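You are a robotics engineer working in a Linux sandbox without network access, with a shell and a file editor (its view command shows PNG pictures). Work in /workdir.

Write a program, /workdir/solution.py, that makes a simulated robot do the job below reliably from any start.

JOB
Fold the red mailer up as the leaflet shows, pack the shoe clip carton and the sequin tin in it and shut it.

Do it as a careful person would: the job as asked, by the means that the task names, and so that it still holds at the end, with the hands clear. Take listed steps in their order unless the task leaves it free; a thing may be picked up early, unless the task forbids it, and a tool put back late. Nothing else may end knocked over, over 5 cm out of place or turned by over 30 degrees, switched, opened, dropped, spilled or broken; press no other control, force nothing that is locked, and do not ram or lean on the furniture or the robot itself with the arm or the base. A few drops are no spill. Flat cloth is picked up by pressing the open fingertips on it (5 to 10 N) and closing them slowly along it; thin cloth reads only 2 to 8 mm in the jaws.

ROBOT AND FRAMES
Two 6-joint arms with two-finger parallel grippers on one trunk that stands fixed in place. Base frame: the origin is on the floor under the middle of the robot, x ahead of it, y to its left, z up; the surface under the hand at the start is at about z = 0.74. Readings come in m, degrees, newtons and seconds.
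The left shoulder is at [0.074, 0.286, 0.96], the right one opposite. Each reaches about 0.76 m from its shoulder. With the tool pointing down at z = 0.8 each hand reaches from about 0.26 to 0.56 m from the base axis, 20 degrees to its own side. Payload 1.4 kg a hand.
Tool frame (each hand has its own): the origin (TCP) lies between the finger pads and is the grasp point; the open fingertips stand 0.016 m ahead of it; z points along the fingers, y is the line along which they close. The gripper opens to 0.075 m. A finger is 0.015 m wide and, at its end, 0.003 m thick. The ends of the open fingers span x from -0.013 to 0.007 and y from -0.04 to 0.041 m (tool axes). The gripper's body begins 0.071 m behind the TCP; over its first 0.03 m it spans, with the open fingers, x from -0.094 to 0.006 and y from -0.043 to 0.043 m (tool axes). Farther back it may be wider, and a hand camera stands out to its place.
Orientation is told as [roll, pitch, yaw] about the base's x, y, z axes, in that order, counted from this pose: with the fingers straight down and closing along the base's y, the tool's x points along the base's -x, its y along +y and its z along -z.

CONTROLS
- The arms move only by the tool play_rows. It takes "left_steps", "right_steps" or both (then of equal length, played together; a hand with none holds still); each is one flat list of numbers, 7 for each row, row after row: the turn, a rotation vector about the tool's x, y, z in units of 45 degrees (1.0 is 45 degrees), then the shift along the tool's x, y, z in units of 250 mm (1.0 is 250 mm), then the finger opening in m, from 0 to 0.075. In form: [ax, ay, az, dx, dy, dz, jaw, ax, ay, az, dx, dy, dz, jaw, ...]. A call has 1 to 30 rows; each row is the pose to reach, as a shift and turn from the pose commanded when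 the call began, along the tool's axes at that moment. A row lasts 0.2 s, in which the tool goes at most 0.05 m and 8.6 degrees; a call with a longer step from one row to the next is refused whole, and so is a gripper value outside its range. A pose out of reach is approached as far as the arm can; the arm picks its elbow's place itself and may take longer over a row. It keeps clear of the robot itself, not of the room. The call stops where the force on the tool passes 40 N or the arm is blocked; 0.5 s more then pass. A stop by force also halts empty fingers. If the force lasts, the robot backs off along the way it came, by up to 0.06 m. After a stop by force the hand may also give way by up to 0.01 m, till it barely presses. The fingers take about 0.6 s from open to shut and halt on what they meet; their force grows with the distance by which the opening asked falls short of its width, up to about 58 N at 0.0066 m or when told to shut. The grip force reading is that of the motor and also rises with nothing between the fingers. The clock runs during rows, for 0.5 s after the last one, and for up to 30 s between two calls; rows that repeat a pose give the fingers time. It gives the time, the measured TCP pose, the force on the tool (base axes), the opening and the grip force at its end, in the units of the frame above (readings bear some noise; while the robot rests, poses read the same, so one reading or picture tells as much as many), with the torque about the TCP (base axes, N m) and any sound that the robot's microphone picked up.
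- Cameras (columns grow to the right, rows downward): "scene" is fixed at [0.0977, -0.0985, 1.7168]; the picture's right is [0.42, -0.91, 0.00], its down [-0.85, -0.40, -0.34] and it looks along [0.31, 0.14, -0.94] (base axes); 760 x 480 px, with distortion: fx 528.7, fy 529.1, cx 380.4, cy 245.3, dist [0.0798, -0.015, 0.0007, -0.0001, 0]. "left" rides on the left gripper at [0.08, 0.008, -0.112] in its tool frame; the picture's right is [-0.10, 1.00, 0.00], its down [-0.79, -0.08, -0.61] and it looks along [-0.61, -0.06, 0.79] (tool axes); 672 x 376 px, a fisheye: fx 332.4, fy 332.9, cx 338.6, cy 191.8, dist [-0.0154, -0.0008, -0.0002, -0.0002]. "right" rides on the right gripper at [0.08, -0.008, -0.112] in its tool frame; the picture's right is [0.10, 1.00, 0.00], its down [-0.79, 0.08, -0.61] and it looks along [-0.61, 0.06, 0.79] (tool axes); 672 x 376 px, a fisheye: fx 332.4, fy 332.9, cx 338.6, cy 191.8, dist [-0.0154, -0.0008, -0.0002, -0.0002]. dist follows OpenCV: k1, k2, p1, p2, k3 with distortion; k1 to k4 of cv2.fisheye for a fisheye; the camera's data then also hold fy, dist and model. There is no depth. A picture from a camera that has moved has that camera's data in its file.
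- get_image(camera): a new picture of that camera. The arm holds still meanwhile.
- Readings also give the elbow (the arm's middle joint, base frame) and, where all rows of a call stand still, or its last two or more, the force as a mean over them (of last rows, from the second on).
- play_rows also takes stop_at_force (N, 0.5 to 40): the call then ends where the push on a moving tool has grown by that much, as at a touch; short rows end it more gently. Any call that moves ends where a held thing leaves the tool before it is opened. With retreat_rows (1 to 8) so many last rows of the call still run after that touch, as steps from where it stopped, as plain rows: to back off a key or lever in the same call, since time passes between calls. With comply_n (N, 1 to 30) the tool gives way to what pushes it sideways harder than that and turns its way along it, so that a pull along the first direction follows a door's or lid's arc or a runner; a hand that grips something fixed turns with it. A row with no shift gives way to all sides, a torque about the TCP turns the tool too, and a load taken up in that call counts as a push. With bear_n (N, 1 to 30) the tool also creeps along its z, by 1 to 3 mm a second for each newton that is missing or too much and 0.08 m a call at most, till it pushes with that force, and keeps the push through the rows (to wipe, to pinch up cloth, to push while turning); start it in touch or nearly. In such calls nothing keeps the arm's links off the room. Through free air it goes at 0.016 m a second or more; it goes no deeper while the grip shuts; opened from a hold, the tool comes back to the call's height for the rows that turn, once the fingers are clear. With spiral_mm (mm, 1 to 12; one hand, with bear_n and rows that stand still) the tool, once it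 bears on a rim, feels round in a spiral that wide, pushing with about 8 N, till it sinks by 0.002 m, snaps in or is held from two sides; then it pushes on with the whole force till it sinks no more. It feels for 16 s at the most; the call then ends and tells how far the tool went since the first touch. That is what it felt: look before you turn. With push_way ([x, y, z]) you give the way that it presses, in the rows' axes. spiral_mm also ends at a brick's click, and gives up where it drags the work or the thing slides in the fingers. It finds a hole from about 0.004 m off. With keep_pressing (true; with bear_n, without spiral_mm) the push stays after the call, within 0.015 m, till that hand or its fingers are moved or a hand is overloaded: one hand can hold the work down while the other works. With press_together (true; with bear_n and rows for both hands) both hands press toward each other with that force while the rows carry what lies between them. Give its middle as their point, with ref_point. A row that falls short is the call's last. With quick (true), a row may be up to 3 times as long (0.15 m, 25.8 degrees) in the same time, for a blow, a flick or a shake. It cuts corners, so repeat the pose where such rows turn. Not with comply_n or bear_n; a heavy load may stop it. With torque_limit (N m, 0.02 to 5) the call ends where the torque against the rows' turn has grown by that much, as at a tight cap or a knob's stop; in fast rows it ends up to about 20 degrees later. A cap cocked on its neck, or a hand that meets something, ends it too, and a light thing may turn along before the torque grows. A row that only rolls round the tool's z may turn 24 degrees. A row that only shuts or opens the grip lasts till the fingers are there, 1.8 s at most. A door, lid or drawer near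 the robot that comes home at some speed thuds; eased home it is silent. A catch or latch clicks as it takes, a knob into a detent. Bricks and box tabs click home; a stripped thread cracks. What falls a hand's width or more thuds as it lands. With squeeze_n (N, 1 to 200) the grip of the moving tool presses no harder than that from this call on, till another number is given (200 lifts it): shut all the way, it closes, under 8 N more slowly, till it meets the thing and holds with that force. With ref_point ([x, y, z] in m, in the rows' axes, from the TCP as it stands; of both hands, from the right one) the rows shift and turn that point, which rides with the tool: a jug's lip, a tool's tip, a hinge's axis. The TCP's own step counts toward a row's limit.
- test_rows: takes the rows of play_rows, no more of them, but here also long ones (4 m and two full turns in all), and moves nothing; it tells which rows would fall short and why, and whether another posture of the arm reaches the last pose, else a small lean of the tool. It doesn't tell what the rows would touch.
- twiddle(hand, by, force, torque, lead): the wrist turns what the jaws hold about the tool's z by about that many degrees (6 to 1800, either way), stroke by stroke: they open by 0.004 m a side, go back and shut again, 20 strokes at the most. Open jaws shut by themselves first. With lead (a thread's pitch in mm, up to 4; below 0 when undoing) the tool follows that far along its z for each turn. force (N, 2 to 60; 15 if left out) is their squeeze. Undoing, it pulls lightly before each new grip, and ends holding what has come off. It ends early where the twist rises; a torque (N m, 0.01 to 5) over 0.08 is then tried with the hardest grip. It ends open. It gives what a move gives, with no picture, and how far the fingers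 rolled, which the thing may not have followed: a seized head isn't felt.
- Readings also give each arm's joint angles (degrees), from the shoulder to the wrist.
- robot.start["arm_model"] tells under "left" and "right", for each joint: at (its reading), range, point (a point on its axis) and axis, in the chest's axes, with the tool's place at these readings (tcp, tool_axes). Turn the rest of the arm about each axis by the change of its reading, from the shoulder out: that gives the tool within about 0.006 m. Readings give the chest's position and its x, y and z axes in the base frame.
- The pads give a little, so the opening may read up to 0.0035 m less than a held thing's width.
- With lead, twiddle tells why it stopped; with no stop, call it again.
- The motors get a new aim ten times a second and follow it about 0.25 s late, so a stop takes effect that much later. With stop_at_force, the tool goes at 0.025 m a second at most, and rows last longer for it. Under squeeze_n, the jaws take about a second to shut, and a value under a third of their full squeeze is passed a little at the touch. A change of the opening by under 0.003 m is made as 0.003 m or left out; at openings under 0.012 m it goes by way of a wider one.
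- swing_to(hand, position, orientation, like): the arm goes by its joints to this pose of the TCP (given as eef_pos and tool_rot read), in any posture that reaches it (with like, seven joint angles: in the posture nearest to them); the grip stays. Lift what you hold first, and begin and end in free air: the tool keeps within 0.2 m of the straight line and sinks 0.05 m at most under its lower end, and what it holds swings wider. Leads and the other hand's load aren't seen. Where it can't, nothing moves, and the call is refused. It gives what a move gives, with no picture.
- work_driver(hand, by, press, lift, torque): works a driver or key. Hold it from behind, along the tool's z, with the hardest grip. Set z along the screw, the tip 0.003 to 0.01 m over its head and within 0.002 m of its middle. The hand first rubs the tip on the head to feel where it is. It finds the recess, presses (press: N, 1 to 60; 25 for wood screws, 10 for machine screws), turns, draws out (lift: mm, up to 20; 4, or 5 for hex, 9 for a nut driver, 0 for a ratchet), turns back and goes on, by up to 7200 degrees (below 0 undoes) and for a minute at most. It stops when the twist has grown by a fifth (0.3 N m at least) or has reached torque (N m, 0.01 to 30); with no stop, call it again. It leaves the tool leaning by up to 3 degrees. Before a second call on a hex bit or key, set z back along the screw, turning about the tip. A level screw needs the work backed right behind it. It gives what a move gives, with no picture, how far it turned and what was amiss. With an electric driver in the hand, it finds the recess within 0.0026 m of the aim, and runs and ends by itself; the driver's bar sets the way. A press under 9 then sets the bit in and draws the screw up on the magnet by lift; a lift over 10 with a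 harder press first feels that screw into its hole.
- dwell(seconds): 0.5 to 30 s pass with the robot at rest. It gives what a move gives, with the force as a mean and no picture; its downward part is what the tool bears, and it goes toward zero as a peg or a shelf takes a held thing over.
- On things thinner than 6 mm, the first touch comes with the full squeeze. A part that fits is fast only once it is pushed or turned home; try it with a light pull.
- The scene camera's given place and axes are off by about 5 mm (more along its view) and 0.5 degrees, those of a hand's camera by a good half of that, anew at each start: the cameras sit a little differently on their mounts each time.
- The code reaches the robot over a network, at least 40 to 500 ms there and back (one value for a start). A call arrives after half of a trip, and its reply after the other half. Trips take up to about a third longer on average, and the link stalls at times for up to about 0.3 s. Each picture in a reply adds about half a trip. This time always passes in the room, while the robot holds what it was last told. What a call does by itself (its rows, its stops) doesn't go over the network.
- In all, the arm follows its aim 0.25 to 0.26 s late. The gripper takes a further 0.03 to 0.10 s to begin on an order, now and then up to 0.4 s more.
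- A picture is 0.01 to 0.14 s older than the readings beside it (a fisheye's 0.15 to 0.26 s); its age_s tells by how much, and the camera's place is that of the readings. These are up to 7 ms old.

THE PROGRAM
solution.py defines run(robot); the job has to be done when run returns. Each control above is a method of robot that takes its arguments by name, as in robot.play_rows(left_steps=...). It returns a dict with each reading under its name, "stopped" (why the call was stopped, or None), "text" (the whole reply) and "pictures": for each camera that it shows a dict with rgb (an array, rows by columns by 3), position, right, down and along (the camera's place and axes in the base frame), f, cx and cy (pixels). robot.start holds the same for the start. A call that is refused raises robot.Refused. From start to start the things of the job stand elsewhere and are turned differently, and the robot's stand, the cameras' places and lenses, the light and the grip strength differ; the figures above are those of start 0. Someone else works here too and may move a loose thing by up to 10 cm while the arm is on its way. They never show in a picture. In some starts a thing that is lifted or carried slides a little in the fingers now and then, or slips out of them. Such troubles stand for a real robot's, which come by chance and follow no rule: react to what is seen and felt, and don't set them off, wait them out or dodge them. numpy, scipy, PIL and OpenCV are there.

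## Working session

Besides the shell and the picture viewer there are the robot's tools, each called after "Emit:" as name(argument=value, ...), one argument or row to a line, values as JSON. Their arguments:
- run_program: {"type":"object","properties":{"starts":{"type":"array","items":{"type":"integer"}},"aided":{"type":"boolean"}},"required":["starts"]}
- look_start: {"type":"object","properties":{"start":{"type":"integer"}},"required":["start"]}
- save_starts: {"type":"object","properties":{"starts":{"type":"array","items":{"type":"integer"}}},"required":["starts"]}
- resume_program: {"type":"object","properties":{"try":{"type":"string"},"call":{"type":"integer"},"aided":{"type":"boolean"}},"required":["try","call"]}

Start 0 reads:
clock: 0.0
left_eef_pos: [0.2665, 0.0488, 0.9539]
left_tool_rot: [-1.1, 0.0, -1.0]
left_ft_force: [0.1, 0.1, 0.8]
left_ft_torque: [-0.02, 0.02, -0.03]
left_width: 0.0749
left_grasp_force: 0.0
left_joint angles: [44.8, 17.8, 0.0, 89.9, 71.6, 89.2, 43.8]
left_elbow: [0.131, 0.229, 1.2111]
right_eef_pos: [0.3051, -0.2501, 0.9912]
right_tool_rot: [0.7, 0.0, 0.3]
right_ft_force: [0.2, 0.3, -0.3]
right_ft_torque: [0.02, 0.01, -0.04]
right_width: 0.0749
right_grasp_force: 0.2
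right_joint angles: [9.4, 4.5, 0.0, 97.4, 78.0, 89.3, 9.1]
right_elbow: [0.0999, -0.2929, 1.2231]
chest position: [-0.0001, 0.0001, 0.9599]
chest axes: [[1.0, 0.0, 0.0], [0.0, 1.0, 0.0], [0.0, 0.0, 1.0]]
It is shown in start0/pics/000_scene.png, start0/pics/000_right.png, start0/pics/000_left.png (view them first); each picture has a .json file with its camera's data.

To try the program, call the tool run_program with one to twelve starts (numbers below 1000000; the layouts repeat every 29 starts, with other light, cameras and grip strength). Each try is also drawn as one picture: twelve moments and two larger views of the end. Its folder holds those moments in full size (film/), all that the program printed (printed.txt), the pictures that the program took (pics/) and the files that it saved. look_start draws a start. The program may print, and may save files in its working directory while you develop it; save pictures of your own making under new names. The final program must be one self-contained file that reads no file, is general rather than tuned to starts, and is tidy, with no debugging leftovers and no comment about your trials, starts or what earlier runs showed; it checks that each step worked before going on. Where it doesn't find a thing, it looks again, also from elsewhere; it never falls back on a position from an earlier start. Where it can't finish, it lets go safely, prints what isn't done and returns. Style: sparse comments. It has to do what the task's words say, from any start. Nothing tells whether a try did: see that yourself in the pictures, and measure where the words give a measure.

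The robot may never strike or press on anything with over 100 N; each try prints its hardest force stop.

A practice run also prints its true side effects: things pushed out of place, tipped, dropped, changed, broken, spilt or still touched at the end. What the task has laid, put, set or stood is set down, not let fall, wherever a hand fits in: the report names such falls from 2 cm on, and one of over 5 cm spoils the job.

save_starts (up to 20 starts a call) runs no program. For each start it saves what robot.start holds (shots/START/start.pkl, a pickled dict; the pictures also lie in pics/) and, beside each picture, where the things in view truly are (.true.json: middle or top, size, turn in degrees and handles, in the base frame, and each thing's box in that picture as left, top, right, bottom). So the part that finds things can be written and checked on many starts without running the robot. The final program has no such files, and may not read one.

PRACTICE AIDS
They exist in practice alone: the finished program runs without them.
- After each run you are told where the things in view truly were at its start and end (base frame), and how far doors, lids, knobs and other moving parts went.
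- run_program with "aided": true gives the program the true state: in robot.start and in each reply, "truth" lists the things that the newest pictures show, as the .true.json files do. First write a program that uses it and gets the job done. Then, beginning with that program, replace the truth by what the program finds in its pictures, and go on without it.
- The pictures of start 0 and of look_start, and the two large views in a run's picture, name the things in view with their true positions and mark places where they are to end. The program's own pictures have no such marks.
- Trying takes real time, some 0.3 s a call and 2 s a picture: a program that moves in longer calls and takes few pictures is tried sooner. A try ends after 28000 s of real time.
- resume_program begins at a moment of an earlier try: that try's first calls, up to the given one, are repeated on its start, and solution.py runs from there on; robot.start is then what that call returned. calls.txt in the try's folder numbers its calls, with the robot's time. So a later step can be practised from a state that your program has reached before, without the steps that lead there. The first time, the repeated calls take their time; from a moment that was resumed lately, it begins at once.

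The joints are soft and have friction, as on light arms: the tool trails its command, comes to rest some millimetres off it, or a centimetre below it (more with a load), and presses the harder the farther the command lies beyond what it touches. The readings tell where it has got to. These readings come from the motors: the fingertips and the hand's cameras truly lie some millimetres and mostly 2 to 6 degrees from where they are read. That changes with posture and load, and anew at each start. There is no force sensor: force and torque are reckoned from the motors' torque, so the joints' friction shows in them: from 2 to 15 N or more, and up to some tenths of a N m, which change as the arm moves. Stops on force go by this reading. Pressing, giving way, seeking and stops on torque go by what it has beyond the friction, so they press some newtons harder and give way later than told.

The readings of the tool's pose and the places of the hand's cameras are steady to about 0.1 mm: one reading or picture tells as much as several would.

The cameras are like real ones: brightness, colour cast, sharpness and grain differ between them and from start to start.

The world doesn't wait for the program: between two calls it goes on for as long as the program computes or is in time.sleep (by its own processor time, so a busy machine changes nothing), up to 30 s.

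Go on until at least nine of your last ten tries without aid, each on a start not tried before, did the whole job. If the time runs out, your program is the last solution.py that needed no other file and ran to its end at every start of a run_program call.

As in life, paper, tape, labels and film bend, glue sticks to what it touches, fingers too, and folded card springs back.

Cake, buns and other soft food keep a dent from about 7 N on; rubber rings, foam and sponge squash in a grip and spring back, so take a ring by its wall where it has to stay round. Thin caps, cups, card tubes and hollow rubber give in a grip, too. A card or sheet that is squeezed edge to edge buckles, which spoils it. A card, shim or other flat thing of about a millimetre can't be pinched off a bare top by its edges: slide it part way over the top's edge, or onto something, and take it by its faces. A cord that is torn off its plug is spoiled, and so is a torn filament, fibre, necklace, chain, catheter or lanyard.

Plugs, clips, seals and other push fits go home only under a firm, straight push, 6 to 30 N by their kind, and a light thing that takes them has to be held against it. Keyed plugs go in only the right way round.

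```bash
cd /workdir; ls -laR . | head -50; cat start0/pics/*.json; nproc; free -g; python3 -c "import cv2, scipy, numpy; print(cv2.__version__, scipy.__version__, numpy.__version__)"; pip list 2>/dev/null
```

```text
.:
total 16
drwxr-xr-x  4 agent agent 4096 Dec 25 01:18 .
drwxr-xr-x 22 root  root  4096 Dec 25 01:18 ..
drwxr-xr-x  2 agent agent 4096 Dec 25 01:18 pics
drwxr-xr-x  3 agent agent 4096 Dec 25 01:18 start0

./pics:
total 8
drwxr-xr-x 2 agent agent 4096 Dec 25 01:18 .
drwxr-xr-x 4 agent agent 4096 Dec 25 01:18 ..

./start0:
total 12
drwxr-xr-x 3 agent agent 4096 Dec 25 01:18 .
drwxr-xr-x 4 agent agent 4096 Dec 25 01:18 ..
drwxr-xr-x 2 agent agent 4096 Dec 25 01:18 pics

./start0/pics:
total 1216
drwxr-xr-x 2 agent agent   4096 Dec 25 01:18 .
drwxr-xr-x 3 agent agent   4096 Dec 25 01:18 ..
-rw-r--r-- 1 agent agent    279 Jan  1  1970 000_left.json
-rw-r--r-- 1 agent agent 381365 Jan  1  1970 000_left.png
-rw-r--r-- 1 agent agent    275 Jan  1  1970 000_right.json
-rw-r--r-- 1 agent agent 323962 Jan  1  1970 000_right.png
-rw-r--r-- 1 agent agent    275 Jan  1  1970 000_scene.json
-rw-r--r-- 1 agent agent 508324 Jan  1  1970 000_scene.png
{"position": [0.1868, 0.0601, 1.0656], "right": [0.1144, 0.9933, -0.0185], "down": [0.7854, -0.0789, 0.6138], "along": [0.6083, -0.0848, -0.7892], "f": 332.4, "cx": 338.6, "cy": 191.8, "fy": 332.9, "dist": [-0.0154, -0.0008, -0.0002, -0.0002], "model": "fisheye", "age_s": 0.198}{"position": [0.225, -0.2603, 1.1024], "right": [-0.104, 0.9945, 0.012], "down": [0.7854, 0.0747, 0.6144], "along": [0.6102, 0.0733, -0.7889], "f": 332.4, "cx": 338.6, "cy": 191.8, "fy": 332.9, "dist": [-0.0154, -0.0008, -0.0002, -0.0002], "model": "fisheye", "age_s": 0.233}{"position": [0.0977, -0.0985, 1.7168], "right": [0.4212, -0.907, 0.0], "down":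 [-0.8539, -0.3965, -0.3371], "along": [0.3058, 0.142, -0.9415], "f": 528.7, "cx": 380.4, "cy": 245.3, "fy": 529.1, "dist": [0.0798, -0.015, 0.0007, -0.0001, 0], "model": "radial", "age_s": 0.035}2
               total        used        free      shared  buff/cache   available
Mem:               3           0           3           0           0           3
Swap:              0           0           0
4.12.0 1.16.1 2.3.5
```

View /workdir/start0/pics/000_scene.png

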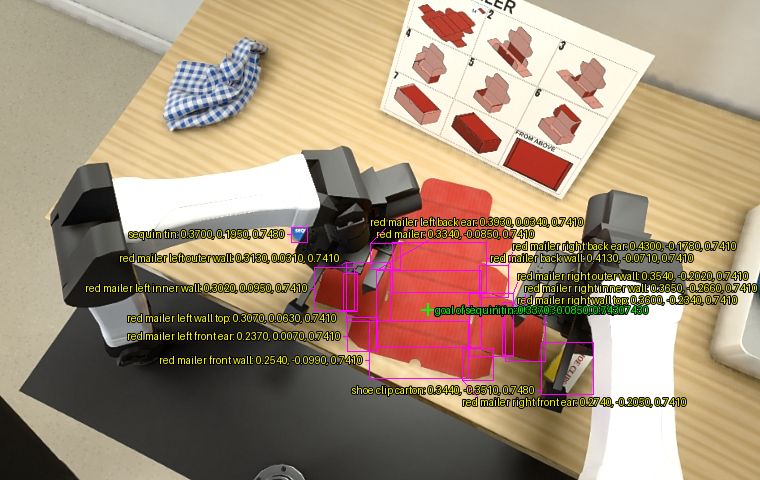

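View /workdir/start0/pics/000_right.png

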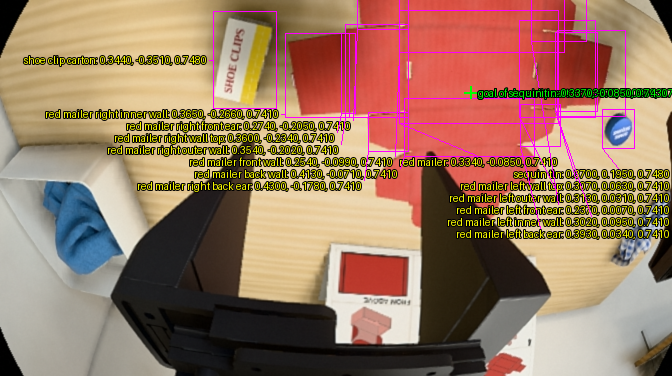

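View /workdir/start0/pics/000_left.png

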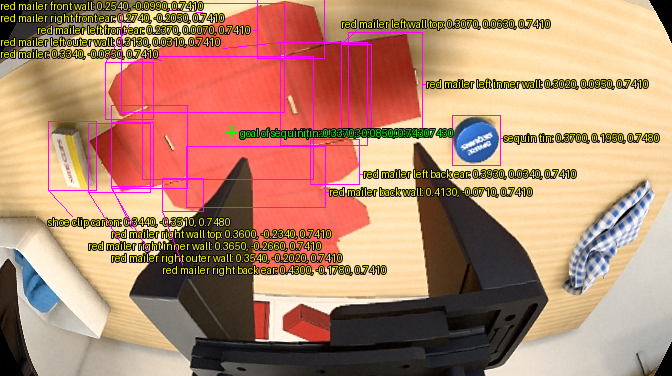

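Emit:
save_starts(
  starts=[0,1,2,3,4,5,6,7,8,9,10,11,12,13,14,15,16,17,18,19],
)

```text
shots/0: start.pkl, pics/000_scene.true.json, pics/000_right.true.json, pics/000_left.true.json
shots/1: start.pkl, pics/000_scene.true.json, pics/000_right.true.json, pics/000_left.true.json
shots/2: start.pkl, pics/000_scene.true.json, pics/000_right.true.json, pics/000_left.true.json
shots/3: start.pkl, pics/000_scene.true.json, pics/000_right.true.json, pics/000_left.true.json
shots/4: start.pkl, pics/000_scene.true.json, pics/000_right.true.json, pics/000_left.true.json
shots/5: start.pkl, pics/000_scene.true.json, pics/000_right.true.json, pics/000_left.true.json
shots/6: start.pkl, pics/000_scene.true.json, pics/000_right.true.json, pics/000_left.true.json
shots/7: start.pkl, pics/000_scene.true.json, pics/000_right.true.json, pics/000_left.true.json
shots/8: start.pkl, pics/000_scene.true.json, pics/000_right.true.json, pics/000_left.true.json
shots/9: start.pkl, pics/000_scene.true.json, pics/000_right.true.json, pics/000_left.true.json
shots/10: start.pkl, pics/000_scene.true.json, pics/000_right.true.json, pics/000_left.true.json
shots/11: start.pkl, pics/000_scene.true.json, pics/000_right.true.json, pics/000_left.true.json
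shots/12: start.pkl, pics/000_scene.true.json, pics/000_right.true.json, pics/000_left.true.json
shots/13: start.pkl, pics/000_scene.true.json, pics/000_right.true.json, pics/000_left.true.json
shots/14: start.pkl, pics/000_scene.true.json, pics/000_right.true.json, pics/000_left.true.json
shots/15: start.pkl, pics/000_scene.true.json, pics/000_right.true.json, pics/000_left.true.json
shots/16: start.pkl, pics/000_scene.true.json, pics/000_right.true.json, pics/000_left.true.json
shots/17: start.pkl, pics/000_scene.true.json, pics/000_right.true.json, pics/000_left.true.json
shots/18: start.pkl, pics/000_scene.true.json, pics/000_right.true.json, pics/000_left.true.json
shots/19: start.pkl, pics/000_scene.true.json, pics/000_right.true.json, pics/000_left.true.json
```

```bash
cd /workdir; ls shots/0 shots/0/pics; cat shots/0/pics/000_scene.true.json; echo; python3 -c "
import pickle
d=pickle.load(open('shots/0/start.pkl','rb'))
for k,v in d.items():
    if k=='pictures':
        for c,p in v.items(): print(c,{a:(b if a!='rgb' else b.shape) for a,b in p.items()})
    else: print(k,repr(v))
"
```

```text
shots/0:
pics
start.pkl

shots/0/pics:
000_left.json
000_left.png
000_left.true.json
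000_right.json
000_right.png
000_right.true.json
000_scene.json
000_scene.png
000_scene.true.json
{"time_s": 0.0, "things": [{"name": "red mailer", "centre": [0.334, -0.085, 0.741], "size": [0.176, 0.103, 0.003], "yaw": -80.0, "tilt": 0, "foot_top_z": [0.74, 0.743], "box": [376, 270, 481, 347]}, {"name": "shoe clip carton", "centre": [0.344, -0.351, 0.748], "size": [0.095, 0.048, 0.017], "yaw": 165.0, "tilt": 0, "foot_top_z": [0.74, 0.757], "box": [541, 342, 593, 394]}, {"name": "red mailer inside", "top": [0.337, -0.085, 0.743], "size": [0.132, 0.076], "yaw": -80.0}, {"name": "sequin tin", "centre": [0.37, 0.195, 0.748], "size": [0.053, 0.053, 0.017], "yaw": -64.0, "tilt": 0, "foot_top_z": [0.74, 0.757], "box": [291, 227, 307, 242]}, {"name": "red mailer left wall top", "centre": [0.307, 0.063, 0.741], "moves": "turns", "axis": [0.98, 0.17, 0.0], "pivot": [0.308, 0.06, 0.741], "now": -0.0, "shut_open": [90.0, 0.0], "box": [343, 273, 357, 311]}, {"name": "red mailer left outer wall", "centre": [0.313, 0.031, 0.741], "moves": "turns", "axis": [0.98, 0.17, 0.0], "pivot": [0.318, 0.002, 0.741], "now": -0.0, "shut_open": [90.0, 0.0], "box": [346, 262, 390, 321]}, {"name": "red mailer left front ear", "centre": [0.237, 0.007, 0.741], "handles": [[0.237, 0.024, 0.741]], "moves": "turns", "axis": [0.98, 0.17, 0.0], "pivot": [0.238, -0.016, 0.741], "now": -0.0, "shut_open": [90.0, 0.0], "box": [347, 317, 377, 351]}, {"name": "red mailer left inner wall", "centre": [0.302, 0.095, 0.741], "handles": [[0.298, 0.116, 0.741]], "moves": "turns", "axis": [0.98, 0.17, 0.0], "pivot": [0.307, 0.066, 0.741], "now": -0.0, "shut_open": [90.0, 0.0], "box": [314, 267, 354, 310]}, {"name": "red mailer left back ear", "centre": [0.393, 0.034, 0.741], "handles": [[0.387, 0.05, 0.741]], "moves": "turns",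 "axis": [0.98, 0.17, 0.0], "pivot": [0.399, 0.012, 0.741], "now": 0.0, "shut_open": [90.0, 0.0], "box": [370, 243, 400, 269]}, {"name": "red mailer right front ear", "centre": [0.274, -0.205, 0.741], "handles": [[0.28, -0.221, 0.741]], "moves": "turns", "axis": [-0.98, -0.17, 0.0], "pivot": [0.268, -0.183, 0.741], "now": -0.0, "shut_open": [90.0, 0.0], "box": [462, 348, 493, 380]}, {"name": "red mailer right wall top", "centre": [0.36, -0.234, 0.741], "moves": "turns", "axis": [-0.98, -0.17, 0.0], "pivot": [0.359, -0.231, 0.741], "now": -0.0, "shut_open": [90.0, 0.0], "box": [502, 302, 513, 355]}, {"name": "red mailer right inner wall", "centre": [0.365, -0.266, 0.741], "handles": [[0.369, -0.287, 0.741]], "moves": "turns", "axis": [-0.98, -0.17, 0.0], "pivot": [0.36, -0.237, 0.741], "now": -0.0, "shut_open": [90.0, 0.0], "box": [505, 308, 545, 361]}, {"name": "red mailer front wall", "centre": [0.254, -0.099, 0.741], "moves": "turns", "axis": [-0.17, 0.98, 0.0], "pivot": [0.283, -0.094, 0.741], "now": 0.0, "shut_open": [90.0, 0.0], "box": [369, 321, 468, 378]}, {"name": "red mailer right outer wall", "centre": [0.354, -0.202, 0.741], "moves": "turns", "axis": [-0.98, -0.17, 0.0], "pivot": [0.349, -0.172, 0.741], "now": -0.0, "shut_open": [90.0, 0.0], "box": [469, 293, 513, 356]}, {"name": "red mailer back wall", "centre": [0.413, -0.071, 0.741], "moves": "turns", "axis": [0.17, -0.98, 0.0], "pivot": [0.384, -0.077, 0.741], "now": -0.0, "shut_open": [90.0, 0.0], "box": [392, 242, 486, 292]}, {"name": "red mailer right back ear", "centre": [0.43, -0.178, 0.741], "handles": [[0.43, -0.195, 0.741]], "moves": "turns", "axis": [-0.98, -0.17, 0.0], "pivot": [0.429, -0.155, 0.741], "now": 0.0, "shut_open": [90.0, 0.0], "box": [479, 265, 508, 297]}]}
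stopped None
text 'clock: 0.0\nleft_eef_pos: [0.2665, 0.0488, 0.9539]\nleft_tool_rot: [-1.1, 0.0, -1.0]\nleft_ft_force: [0.1, 0.1, 0.8]\nleft_ft_torque: [-0.02, 0.02, -0.03]\nleft_width: 0.0749\nleft_grasp_force: 0.0\nleft_joint angles: [44.8, 17.8, 0.0, 89.9, 71.6, 89.2, 43.8]\nleft_elbow: [0.131, 0.229, 1.2111]\nright_eef_pos: [0.3051, -0.2501, 0.9912]\nright_tool_rot: [0.7, 0.0, 0.3]\nright_ft_force: [0.2, 0.3, -0.3]\nright_ft_torque: [0.02, 0.01, -0.04]\nright_width: 0.0749\nright_grasp_force: 0.2\nright_joint angles: [9.4, 4.5, 0.0, 97.4, 78.0, 89.3, 9.1]\nright_elbow: [0.0999, -0.2929, 1.2231]\nchest position: [-0.0001, 0.0001, 0.9599]\nchest axes: [[1.0, 0.0, 0.0], [0.0, 1.0, 0.0], [0.0, 0.0, 1.0]]'
clock 0.0
left_eef_pos [0.2665, 0.0488, 0.9539]
left_tool_rot [-1.1, 0.0, -1.0]
left_ft_force [0.1, 0.1, 0.8]
left_ft_torque [-0.02, 0.02, -0.03]
left_width 0.0749
left_grasp_force 0.0
left_joint angles [44.8, 17.8, 0.0, 89.9, 71.6, 89.2, 43.8]
left_elbow [0.131, 0.229, 1.2111]
right_eef_pos [0.3051, -0.2501, 0.9912]
right_tool_rot [0.7, 0.0, 0.3]
right_ft_force [0.2, 0.3, -0.3]
right_ft_torque [0.02, 0.01, -0.04]
right_width 0.0749
right_grasp_force 0.2
right_joint angles [9.4, 4.5, 0.0, 97.4, 78.0, 89.3, 9.1]
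right_elbow [0.0999, -0.2929, 1.2231]
chest position [-0.0001, 0.0001, 0.9599]
chest axes [[1.0, 0.0, 0.0], [0.0, 1.0, 0.0], [0.0, 0.0, 1.0]]
scene {'position': array([ 0.0977, -0.0985,  1.7168]), 'right': array([ 0.4212, -0.907 ,  0.    ]), 'down': array([-0.8539, -0.3965, -0.3371]), 'along': array([ 0.3058,  0.142 , -0.9415]), 'f': 528.7, 'cx': 380.4, 'cy': 245.3, 'fy': 529.1, 'dist': array([ 0.0798, -0.015 ,  0.0007, -0.0001,  0.    ]), 'model': 'radial', 'age_s': 0.035, 'rgb': (480, 760, 3)}
right {'position': array([ 0.225 , -0.2603,  1.1024]), 'right': array([-0.104 ,  0.9945,  0.012 ]), 'down': array([0.7854, 0.0747, 0.6144]), 'along': array([ 0.6102,  0.0733, -0.7889]), 'f': 332.4, 'cx': 338.6, 'cy': 191.8, 'fy': 332.9, 'dist': array([-0.0154, -0.0008, -0.0002, -0.0002]), 'model': 'fisheye', 'age_s': 0.233, 'rgb': (376, 672, 3)}
left {'position': array([0.1868, 0.0601, 1.0656]), 'right': array([ 0.1144,  0.9933, -0.0185]), 'down': array([ 0.7854, -0.0789,  0.6138]), 'along': array([ 0.6083, -0.0848, -0.7892]), 'f': 332.4, 'cx': 338.6, 'cy': 191.8, 'fy': 332.9, 'dist': array([-0.0154, -0.0008, -0.0002, -0.0002]), 'model': 'fisheye', 'age_s': 0.198, 'rgb': (376, 672, 3)}
arm_model {'left': {'at': [44.77, 17.77, 0.0, 89.9, 71.61, 89.18, 43.78], 'range': [[-148.0, 173.0], [-88.0, 118.0], [0.0, 0.0], [2.0, 175.0], [-88.0, 88.0], [2.0, 178.0], [-118.0, 118.0]], 'point': [[0.06, 0.3, -0.0409], [0.0742, 0.2859, 0.0], [0.0742, 0.2859, 0.0], [0.1314, 0.2292, 0.2514], [0.31, 0.0519, 0.2342], [0.3387, 0.0235, 0.1607], [0.3107, 0.0506, 0.125]], 'axis': [[0.0, 0.0, -1.0], [0.7043, 0.7099, 0.0], [0.0, 0.0, 0.0], [0.7043, 0.7099, 0.0], [0.7043, 0.7099, 0.0], [0.7098, -0.7043, 0.0126], [0.0011, 0.019, 0.9998]], 'slides': [False, False, False, False, False, False, False], 'tcp': [0.2665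, 0.0489, -0.006], 'tool_axes': [[-0.9999, 0.0174, 0.0008], [0.0174, 0.9997, -0.019], [-0.0011, -0.019, -0.9998]]}, 'right': {'at': [9.44, 4.53, 0.0, 97.38, 77.98, 89.34, 9.1], 'range': [[-148.0, 173.0], [-88.0, 118.0], [0.0, 0.0], [2.0, 175.0], [-88.0, 88.0], [2.0, 178.0], [-118.0, 118.0]], 'point': [[0.06, -0.3, -0.0409], [0.0797, -0.2967, 0.0], [0.0797, -0.2967, 0.0], [0.1003, -0.2933, 0.2632], [0.349, -0.2519, 0.2714], [0.3881, -0.2454, 0.1974], [0.3491, -0.2515, 0.1621]], 'axis': [[0.0, 0.0, 1.0], [-0.1641, 0.9864, 0.0], [0.0, 0.0, 0.0], [-0.1641, 0.9864, 0.0], [-0.1641, 0.9864, 0.0], [-0.9864, -0.1641, -0.0021], [0.0002, 0.0118, -0.9999]], 'slides': [False, False, False, False, False, False, False], 'tcp': [0.3052, -0.2502, 0.0311], 'tool_axes': [[-1.0, -0.0059, -0.0003], [-0.0059, 0.9999, 0.0118], [0.0002, 0.0118, -0.9999]]}}
```

View /workdir/shots/0/pics/000_scene.png

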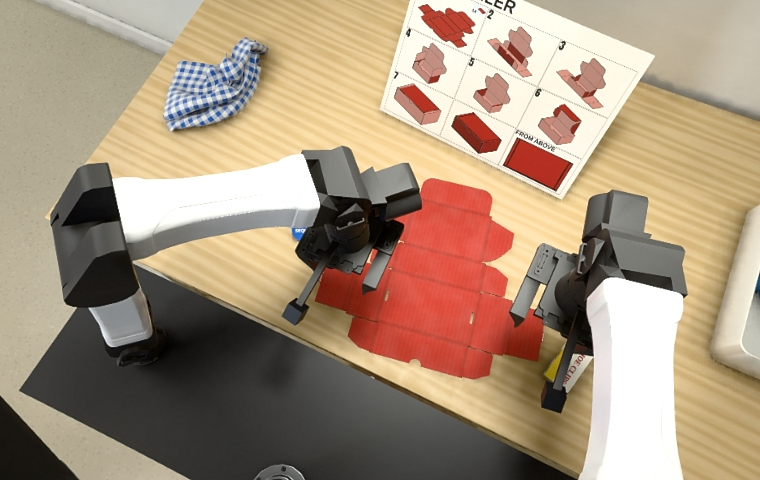

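```bash
cd /workdir; mkdir -p w; cat > w/a.py <<'E'
import pickle, cv2, numpy as np, json
ims=[]
for s in range(20):
    d=pickle.load(open(f'shots/{s}/start.pkl','rb'))
    im=d['scene']['rgb'][:,:,::-1].copy()
    cv2.putText(im,str(s),(10,30),0,1,(0,0,255),2)
    ims.append(im)
    if s==0:
        cv2.imwrite('w/leaf0.png',cv2.resize(im[0:210,370:670],None,fx=5,fy=5,interpolation=cv2.INTER_CUBIC))
    t=json.load(open(f'shots/{s}/pics/000_scene.true.json'))['things']
    print(s,d['left_eef_pos'],d['right_eef_pos'],d['scene']['position'])
    for x in t:
        if 'moves' not in x: print('   ',x['name'],x.get('centre',x.get('top')),x['size'],x['yaw'])
for k in range(4):
    g=ims[k*6:k*6+6]
    while len(g)<6: g.append(np.zeros_like(ims[0]))
    cv2.imwrite(f'w/m{k}.png',np.vstack([np.hstack(g[0:2]),np.hstack(g[2:4]),np.hstack(g[4:6])]))
E
python3 w/a.py
```

```text
Traceback (most recent call last):
  File "/workdir/w/a.py", line 5, in <module>
    im=d['scene']['rgb'][:,:,::-1].copy()
       ~^^^^^^^^^
KeyError: 'scene'
```

View /workdir/w/leaf0.png

```text
The path /workdir/w/leaf0.png does not exist. Please provide a valid path.
```

View /workdir/w/m0.png

```text
The path /workdir/w/m0.png does not exist. Please provide a valid path.
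```

```bash
cd /workdir; sed -i "s/d\['scene'\]/d['pictures']['scene']/g" w/a.py; python3 w/a.py
```

```text
0 [0.2665, 0.0488, 0.9539] [0.3051, -0.2501, 0.9912] [ 0.0977 -0.0985  1.7168]
    red mailer [0.334, -0.085, 0.741] [0.176, 0.103, 0.003] -80.0
    shoe clip carton [0.344, -0.351, 0.748] [0.095, 0.048, 0.017] 165.0
    red mailer inside [0.337, -0.085, 0.743] [0.132, 0.076] -80.0
    sequin tin [0.37, 0.195, 0.748] [0.053, 0.053, 0.017] -64.0
1 [0.2617, 0.4671, 0.9836] [0.315, -0.1016, 0.9525] [-0.0082 -0.1526  2.1039]
    red mailer [0.305, 0.02, 0.741] [0.176, 0.103, 0.003] -104.0
    shoe clip carton [0.412, -0.326, 0.748] [0.095, 0.048, 0.017] 68.0
    red mailer inside [0.309, 0.019, 0.743] [0.132, 0.076] -104.0
    sequin tin [0.393, 0.295, 0.748] [0.053, 0.053, 0.017] -112.0
2 [0.2898, 0.4191, 0.9481] [0.275, -0.5751, 0.9531] [ 0.2979 -0.0889  1.8894]
    red mailer [0.435, -0.092, 0.741] [0.176, 0.103, 0.003] -101.0
    shoe clip carton [0.517, -0.404, 0.748] [0.095, 0.048, 0.017] -3.0
    red mailer inside [0.439, -0.093, 0.743] [0.132, 0.076] -101.0
    sequin tin [0.481, 0.206, 0.748] [0.053, 0.053, 0.017] -104.0Traceback (most recent call last):
  File "/workdir/w/a.py", line 13, in <module>
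    if 'moves' not in x: print('   ',x['name'],x.get('centre',x.get('top')),x['size'],x['yaw'])
                                                                            ~^^^^^^^^
KeyError: 'size'
```

View /workdir/w/leaf0.png

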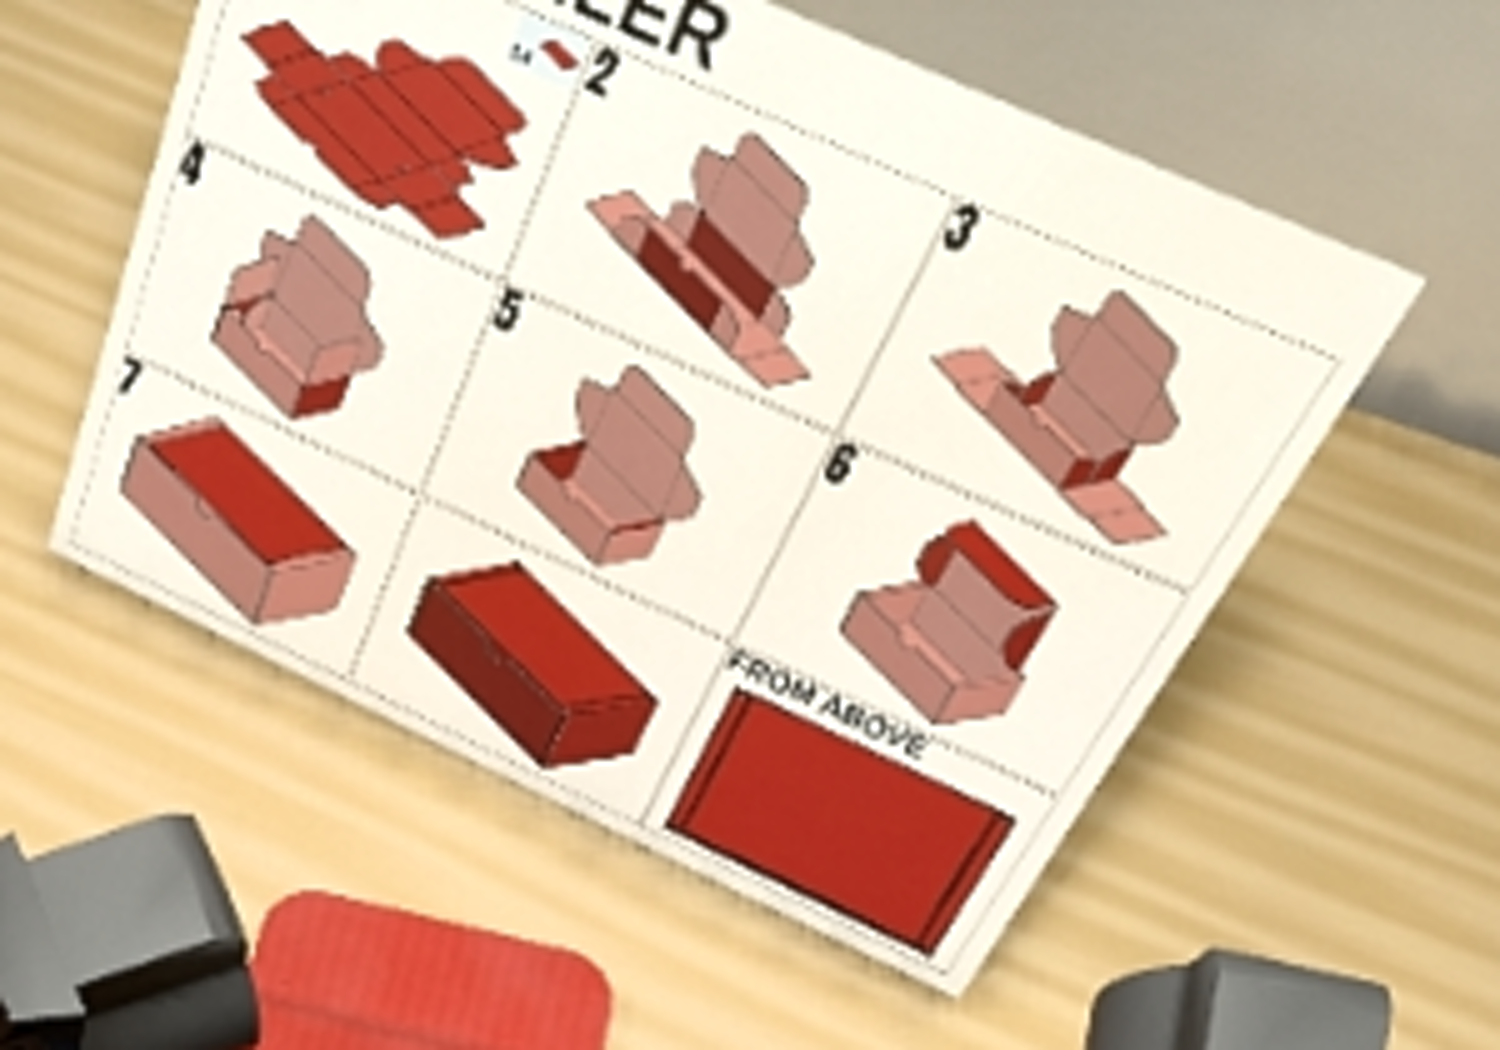

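View /workdir/w/m0.png

```text
The path /workdir/w/m0.png does not exist. Please provide a valid path.
```

```bash
cd /workdir; sed -i "s/x\['size'\],x\['yaw'\]/x.get('size'),x.get('yaw')/g" w/a.py; python3 w/a.py
```

```text
0 [0.2665, 0.0488, 0.9539] [0.3051, -0.2501, 0.9912] [ 0.0977 -0.0985  1.7168]
    red mailer [0.334, -0.085, 0.741] [0.176, 0.103, 0.003] -80.0
    shoe clip carton [0.344, -0.351, 0.748] [0.095, 0.048, 0.017] 165.0
    red mailer inside [0.337, -0.085, 0.743] [0.132, 0.076] -80.0
    sequin tin [0.37, 0.195, 0.748] [0.053, 0.053, 0.017] -64.0
1 [0.2617, 0.4671, 0.9836] [0.315, -0.1016, 0.9525] [-0.0082 -0.1526  2.1039]
    red mailer [0.305, 0.02, 0.741] [0.176, 0.103, 0.003] -104.0
    shoe clip carton [0.412, -0.326, 0.748] [0.095, 0.048, 0.017] 68.0
    red mailer inside [0.309, 0.019, 0.743] [0.132, 0.076] -104.0
    sequin tin [0.393, 0.295, 0.748] [0.053, 0.053, 0.017] -112.0
2 [0.2898, 0.4191, 0.9481] [0.275, -0.5751, 0.9531] [ 0.2979 -0.0889  1.8894]
    red mailer [0.435, -0.092, 0.741] [0.176, 0.103, 0.003] -101.0
    shoe clip carton [0.517, -0.404, 0.748] [0.095, 0.048, 0.017] -3.0
    red mailer inside [0.439, -0.093, 0.743] [0.132, 0.076] -101.0
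    sequin tin [0.481, 0.206, 0.748] [0.053, 0.053, 0.017] -104.0
    napkin [0.691, 0.461, 0.756] None None
3 [0.3053, 0.2523, 1.0155] [0.3699, -0.452, 0.9517] [ 0.2884 -0.5437  1.6417]
    red mailer [0.429, 0.121, 0.741] [0.176, 0.103, 0.003] -109.0
    shoe clip carton [0.463, -0.22, 0.748] [0.095, 0.048, 0.017] 52.0
    red mailer inside [0.432, 0.119, 0.743] [0.132, 0.076] -109.0
    sequin tin [0.465, 0.395, 0.748] [0.053, 0.053, 0.017] -94.0
    laundry tub [0.67, -0.542, 0.785] [0.32, 0.26, 0.09] 0.0
    blue t-shirt [0.68, -0.545, 0.776] None None
4 [0.323, 0.0938, 0.9514] [0.3526, -0.176, 0.9517] [ 0.2971 -0.1979  1.7754]
    red mailer [0.475, -0.055, 0.741] [0.176, 0.103, 0.003] -51.0
    shoe clip carton [0.548, -0.405, 0.748] [0.095, 0.048, 0.017] -132.0
    red mailer inside [0.479, -0.052, 0.743] [0.132, 0.076] -51.0
    sequin tin [0.507, 0.264, 0.748] [0.053, 0.053, 0.017] -60.0
5 [0.3401, 0.5051, 0.9525] [0.3395, -0.2033, 0.9513] [-0.1624  0.4096  1.5609]
    red mailer [0.474, -0.001, 0.741] [0.176, 0.103, 0.003] -111.0
    shoe clip carton [0.481, -0.412, 0.748] [0.095, 0.048, 0.017] 129.0
    red mailer inside [0.478, -0.002, 0.743] [0.132, 0.076] -111.0
    sequin tin [0.493, 0.251, 0.748] [0.053, 0.053, 0.017] -76.0
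    napkin [0.691, 0.511, 0.756] None None
6 [0.2834, 0.4282, 0.9869] [0.2355, -0.4928, 1.0193] [0.0768 0.8404 1.07  ]
    red mailer [0.481, -0.085, 0.741] [0.176, 0.103, 0.003] -90.0
    shoe clip carton [0.569, -0.346, 0.748] [0.095, 0.048, 0.017] 46.0
    red mailer inside [0.485, -0.084, 0.743] [0.132, 0.076] -90.0
    sequin tin [0.539, 0.191, 0.748] [0.053, 0.053, 0.017] -94.0
7 [0.3041, 0.547, 0.9519] [0.2788, -0.4415, 0.9881] [ 0.2834 -0.0677  1.8725]
    red mailer [0.392, 0.059, 0.741] [0.176, 0.103, 0.003] -91.0
    shoe clip carton [0.505, -0.282, 0.748] [0.095, 0.048, 0.017] -129.0
    red mailer inside [0.396, 0.059, 0.743] [0.132, 0.076] -91.0
    sequin tin [0.476, 0.313, 0.748] [0.053, 0.053, 0.017] -119.0
    napkin [0.69, 0.611, 0.756] None None
8 [0.2683, 0.0526, 0.9973] [0.2771, -0.5737, 0.9532] [ 0.2946 -0.372   1.7699]
    red mailer [0.344, -0.078, 0.741] [0.176, 0.103, 0.003] -105.0
    shoe clip carton [0.424, -0.365, 0.748] [0.095, 0.048, 0.017] 110.0
    red mailer inside [0.348, -0.079, 0.743] [0.132, 0.076] -105.0
    sequin tin [0.445, 0.215, 0.748] [0.053, 0.053, 0.017] -113.0
9 [0.3025, 0.136, 1.0033] [0.3175, -0.0886, 0.9513] [ 0.1566 -0.1518  1.7491]
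    red mailer [0.381, 0.036, 0.741] [0.176, 0.103, 0.003] -85.0
    shoe clip carton [0.395, -0.337, 0.748] [0.095, 0.048, 0.017] -159.0
    red mailer inside [0.385, 0.037, 0.743] [0.132, 0.076] -85.0
    sequin tin [0.462, 0.338, 0.748] [0.053, 0.053, 0.017] -87.0
10 [0.2832, 0.4355, 0.99] [0.3601, -0.2584, 0.9508] [ 0.2722 -0.2844  1.767 ]
    red mailer [0.474, -0.057, 0.741] [0.176, 0.103, 0.003] -112.0
    shoe clip carton [0.477, -0.355, 0.748] [0.095, 0.048, 0.017] -98.0
    red mailer inside [0.478, -0.058, 0.743] [0.132, 0.076] -112.0
    sequin tin [0.507, 0.218, 0.748] [0.053, 0.053, 0.017] -77.0
11 [0.266, 0.4621, 0.9738] [0.3242, -0.5289, 0.9535] [ 0.0546 -0.1689  2.1846]
    red mailer [0.476, -0.013, 0.741] [0.176, 0.103, 0.003] -69.0
    shoe clip carton [0.53, -0.3, 0.748] [0.095, 0.048, 0.017] -31.0
    red mailer inside [0.479, -0.011, 0.743] [0.132, 0.076] -69.0
    sequin tin [0.498, 0.303, 0.748] [0.053, 0.053, 0.017] -63.0
12 [0.3012, 0.3902, 0.95] [0.1974, -0.5149, 0.9723] [ 0.2419 -0.1372  1.8754]
    red mailer [0.479, -0.153, 0.741] [0.176, 0.103, 0.003] -113.0
    shoe clip carton [0.482, -0.505, 0.748] [0.095, 0.048, 0.017] -138.0
    red mailer inside [0.483, -0.155, 0.743] [0.132, 0.076] -113.0
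    sequin tin [0.446, 0.175, 0.748] [0.053, 0.053, 0.017] -97.0
    napkin [0.691, 0.461, 0.756] None None
13 [0.2719, 0.4479, 0.9815] [0.2528, -0.4783, 1.0095] [ 0.3083 -0.0986  1.8701]
    red mailer [0.474, -0.022, 0.741] [0.176, 0.103, 0.003] -81.0
    shoe clip carton [0.516, -0.354, 0.748] [0.095, 0.048, 0.017] -148.0
    red mailer inside [0.478, -0.021, 0.743] [0.132, 0.076] -81.0
    sequin tin [0.497, 0.255, 0.748] [0.053, 0.053, 0.017] -104.0
14 [0.3067, 0.1251, 0.9963] [0.3568, -0.1664, 0.9516] [0.0733 0.0282 2.1142]
    red mailer [0.327, -0.02, 0.741] [0.176, 0.103, 0.003] -113.0
    shoe clip carton [0.359, -0.271, 0.748] [0.095, 0.048, 0.017] -92.0
    red mailer inside [0.33, -0.022, 0.743] [0.132, 0.076] -113.0
    sequin tin [0.401, 0.363, 0.748] [0.053, 0.053, 0.017] -82.0
15 [0.2964, 0.1484, 1.0135] [0.3084, -0.1183, 0.9515] [ 0.2874 -0.0334  1.7747]
    red mailer [0.344, 0.013, 0.741] [0.176, 0.103, 0.003] -61.0
    shoe clip carton [0.451, -0.297, 0.748] [0.095, 0.048, 0.017] 67.0
    red mailer inside [0.347, 0.015, 0.743] [0.132, 0.076] -61.0
    sequin tin [0.421, 0.323, 0.748] [0.053, 0.053, 0.017] -93.0
16 [0.3634, 0.2397, 0.9505] [0.3521, -0.4935, 0.9526] [ 0.2255 -0.015   1.81  ]
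    red mailer [0.361, 0.074, 0.741] [0.176, 0.103, 0.003] -59.0
    shoe clip carton [0.434, -0.329, 0.748] [0.095, 0.048, 0.017] 158.0
    red mailer inside [0.364, 0.076, 0.743] [0.132, 0.076] -59.0
    sequin tin [0.464, 0.335, 0.748] [0.053, 0.053, 0.017] -70.0
17 [0.3494, 0.4922, 0.9529] [0.3028, -0.1382, 0.9903] [0.0706 0.0367 2.1797]
    red mailer [0.435, -0.045, 0.741] [0.176, 0.103, 0.003] -84.0
    shoe clip carton [0.483, -0.359, 0.748] [0.095, 0.048, 0.017] 161.0
    red mailer inside [0.439, -0.045, 0.743] [0.132, 0.076] -84.0
    sequin tin [0.458, 0.248, 0.748] [0.053, 0.053, 0.017] -83.0
18 [0.3406, 0.2009, 0.9507] [0.3126, -0.1057, 0.9504] [ 0.1543 -0.1401  1.7311]
    red mailer [0.391, 0.064, 0.741] [0.176, 0.103, 0.003] -84.0
    shoe clip carton [0.46, -0.33, 0.748] [0.095, 0.048, 0.017] 160.0
    red mailer inside [0.395, 0.064, 0.743] [0.132, 0.076] -84.0
    sequin tin [0.469, 0.316, 0.748] [0.053, 0.053, 0.017] -79.0
19 [0.3009, 0.1414, 1.0007] [0.303, -0.1339, 1.0074] [ 0.0045 -0.235   2.0489]
    red mailer [0.432, -0.006, 0.741] [0.176, 0.103, 0.003] -106.0
    shoe clip carton [0.393, -0.347, 0.748] [0.095, 0.048, 0.017] 107.0
    red mailer inside [0.436, -0.007, 0.743] [0.132, 0.076] -106.0
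    sequin tin [0.396, 0.259, 0.748] [0.053, 0.053, 0.017] -75.0
```

Emit:
save_starts(
  starts=[20,21,22,23,24,25,26,27,28],
)

```text
shots/20: start.pkl, pics/000_scene.true.json, pics/000_right.true.json, pics/000_left.true.json
shots/21: start.pkl, pics/000_scene.true.json, pics/000_right.true.json, pics/000_left.true.json
shots/22: start.pkl, pics/000_scene.true.json, pics/000_right.true.json, pics/000_left.true.json
shots/23: start.pkl, pics/000_scene.true.json, pics/000_right.true.json, pics/000_left.true.json
shots/24: start.pkl, pics/000_scene.true.json, pics/000_right.true.json, pics/000_left.true.json
shots/25: start.pkl, pics/000_scene.true.json, pics/000_right.true.json, pics/000_left.true.json
shots/26: start.pkl, pics/000_scene.true.json, pics/000_right.true.json, pics/000_left.true.json
shots/27: start.pkl, pics/000_scene.true.json, pics/000_right.true.json, pics/000_left.true.json
shots/28: start.pkl, pics/000_scene.true.json, pics/000_right.true.json, pics/000_left.true.json
```

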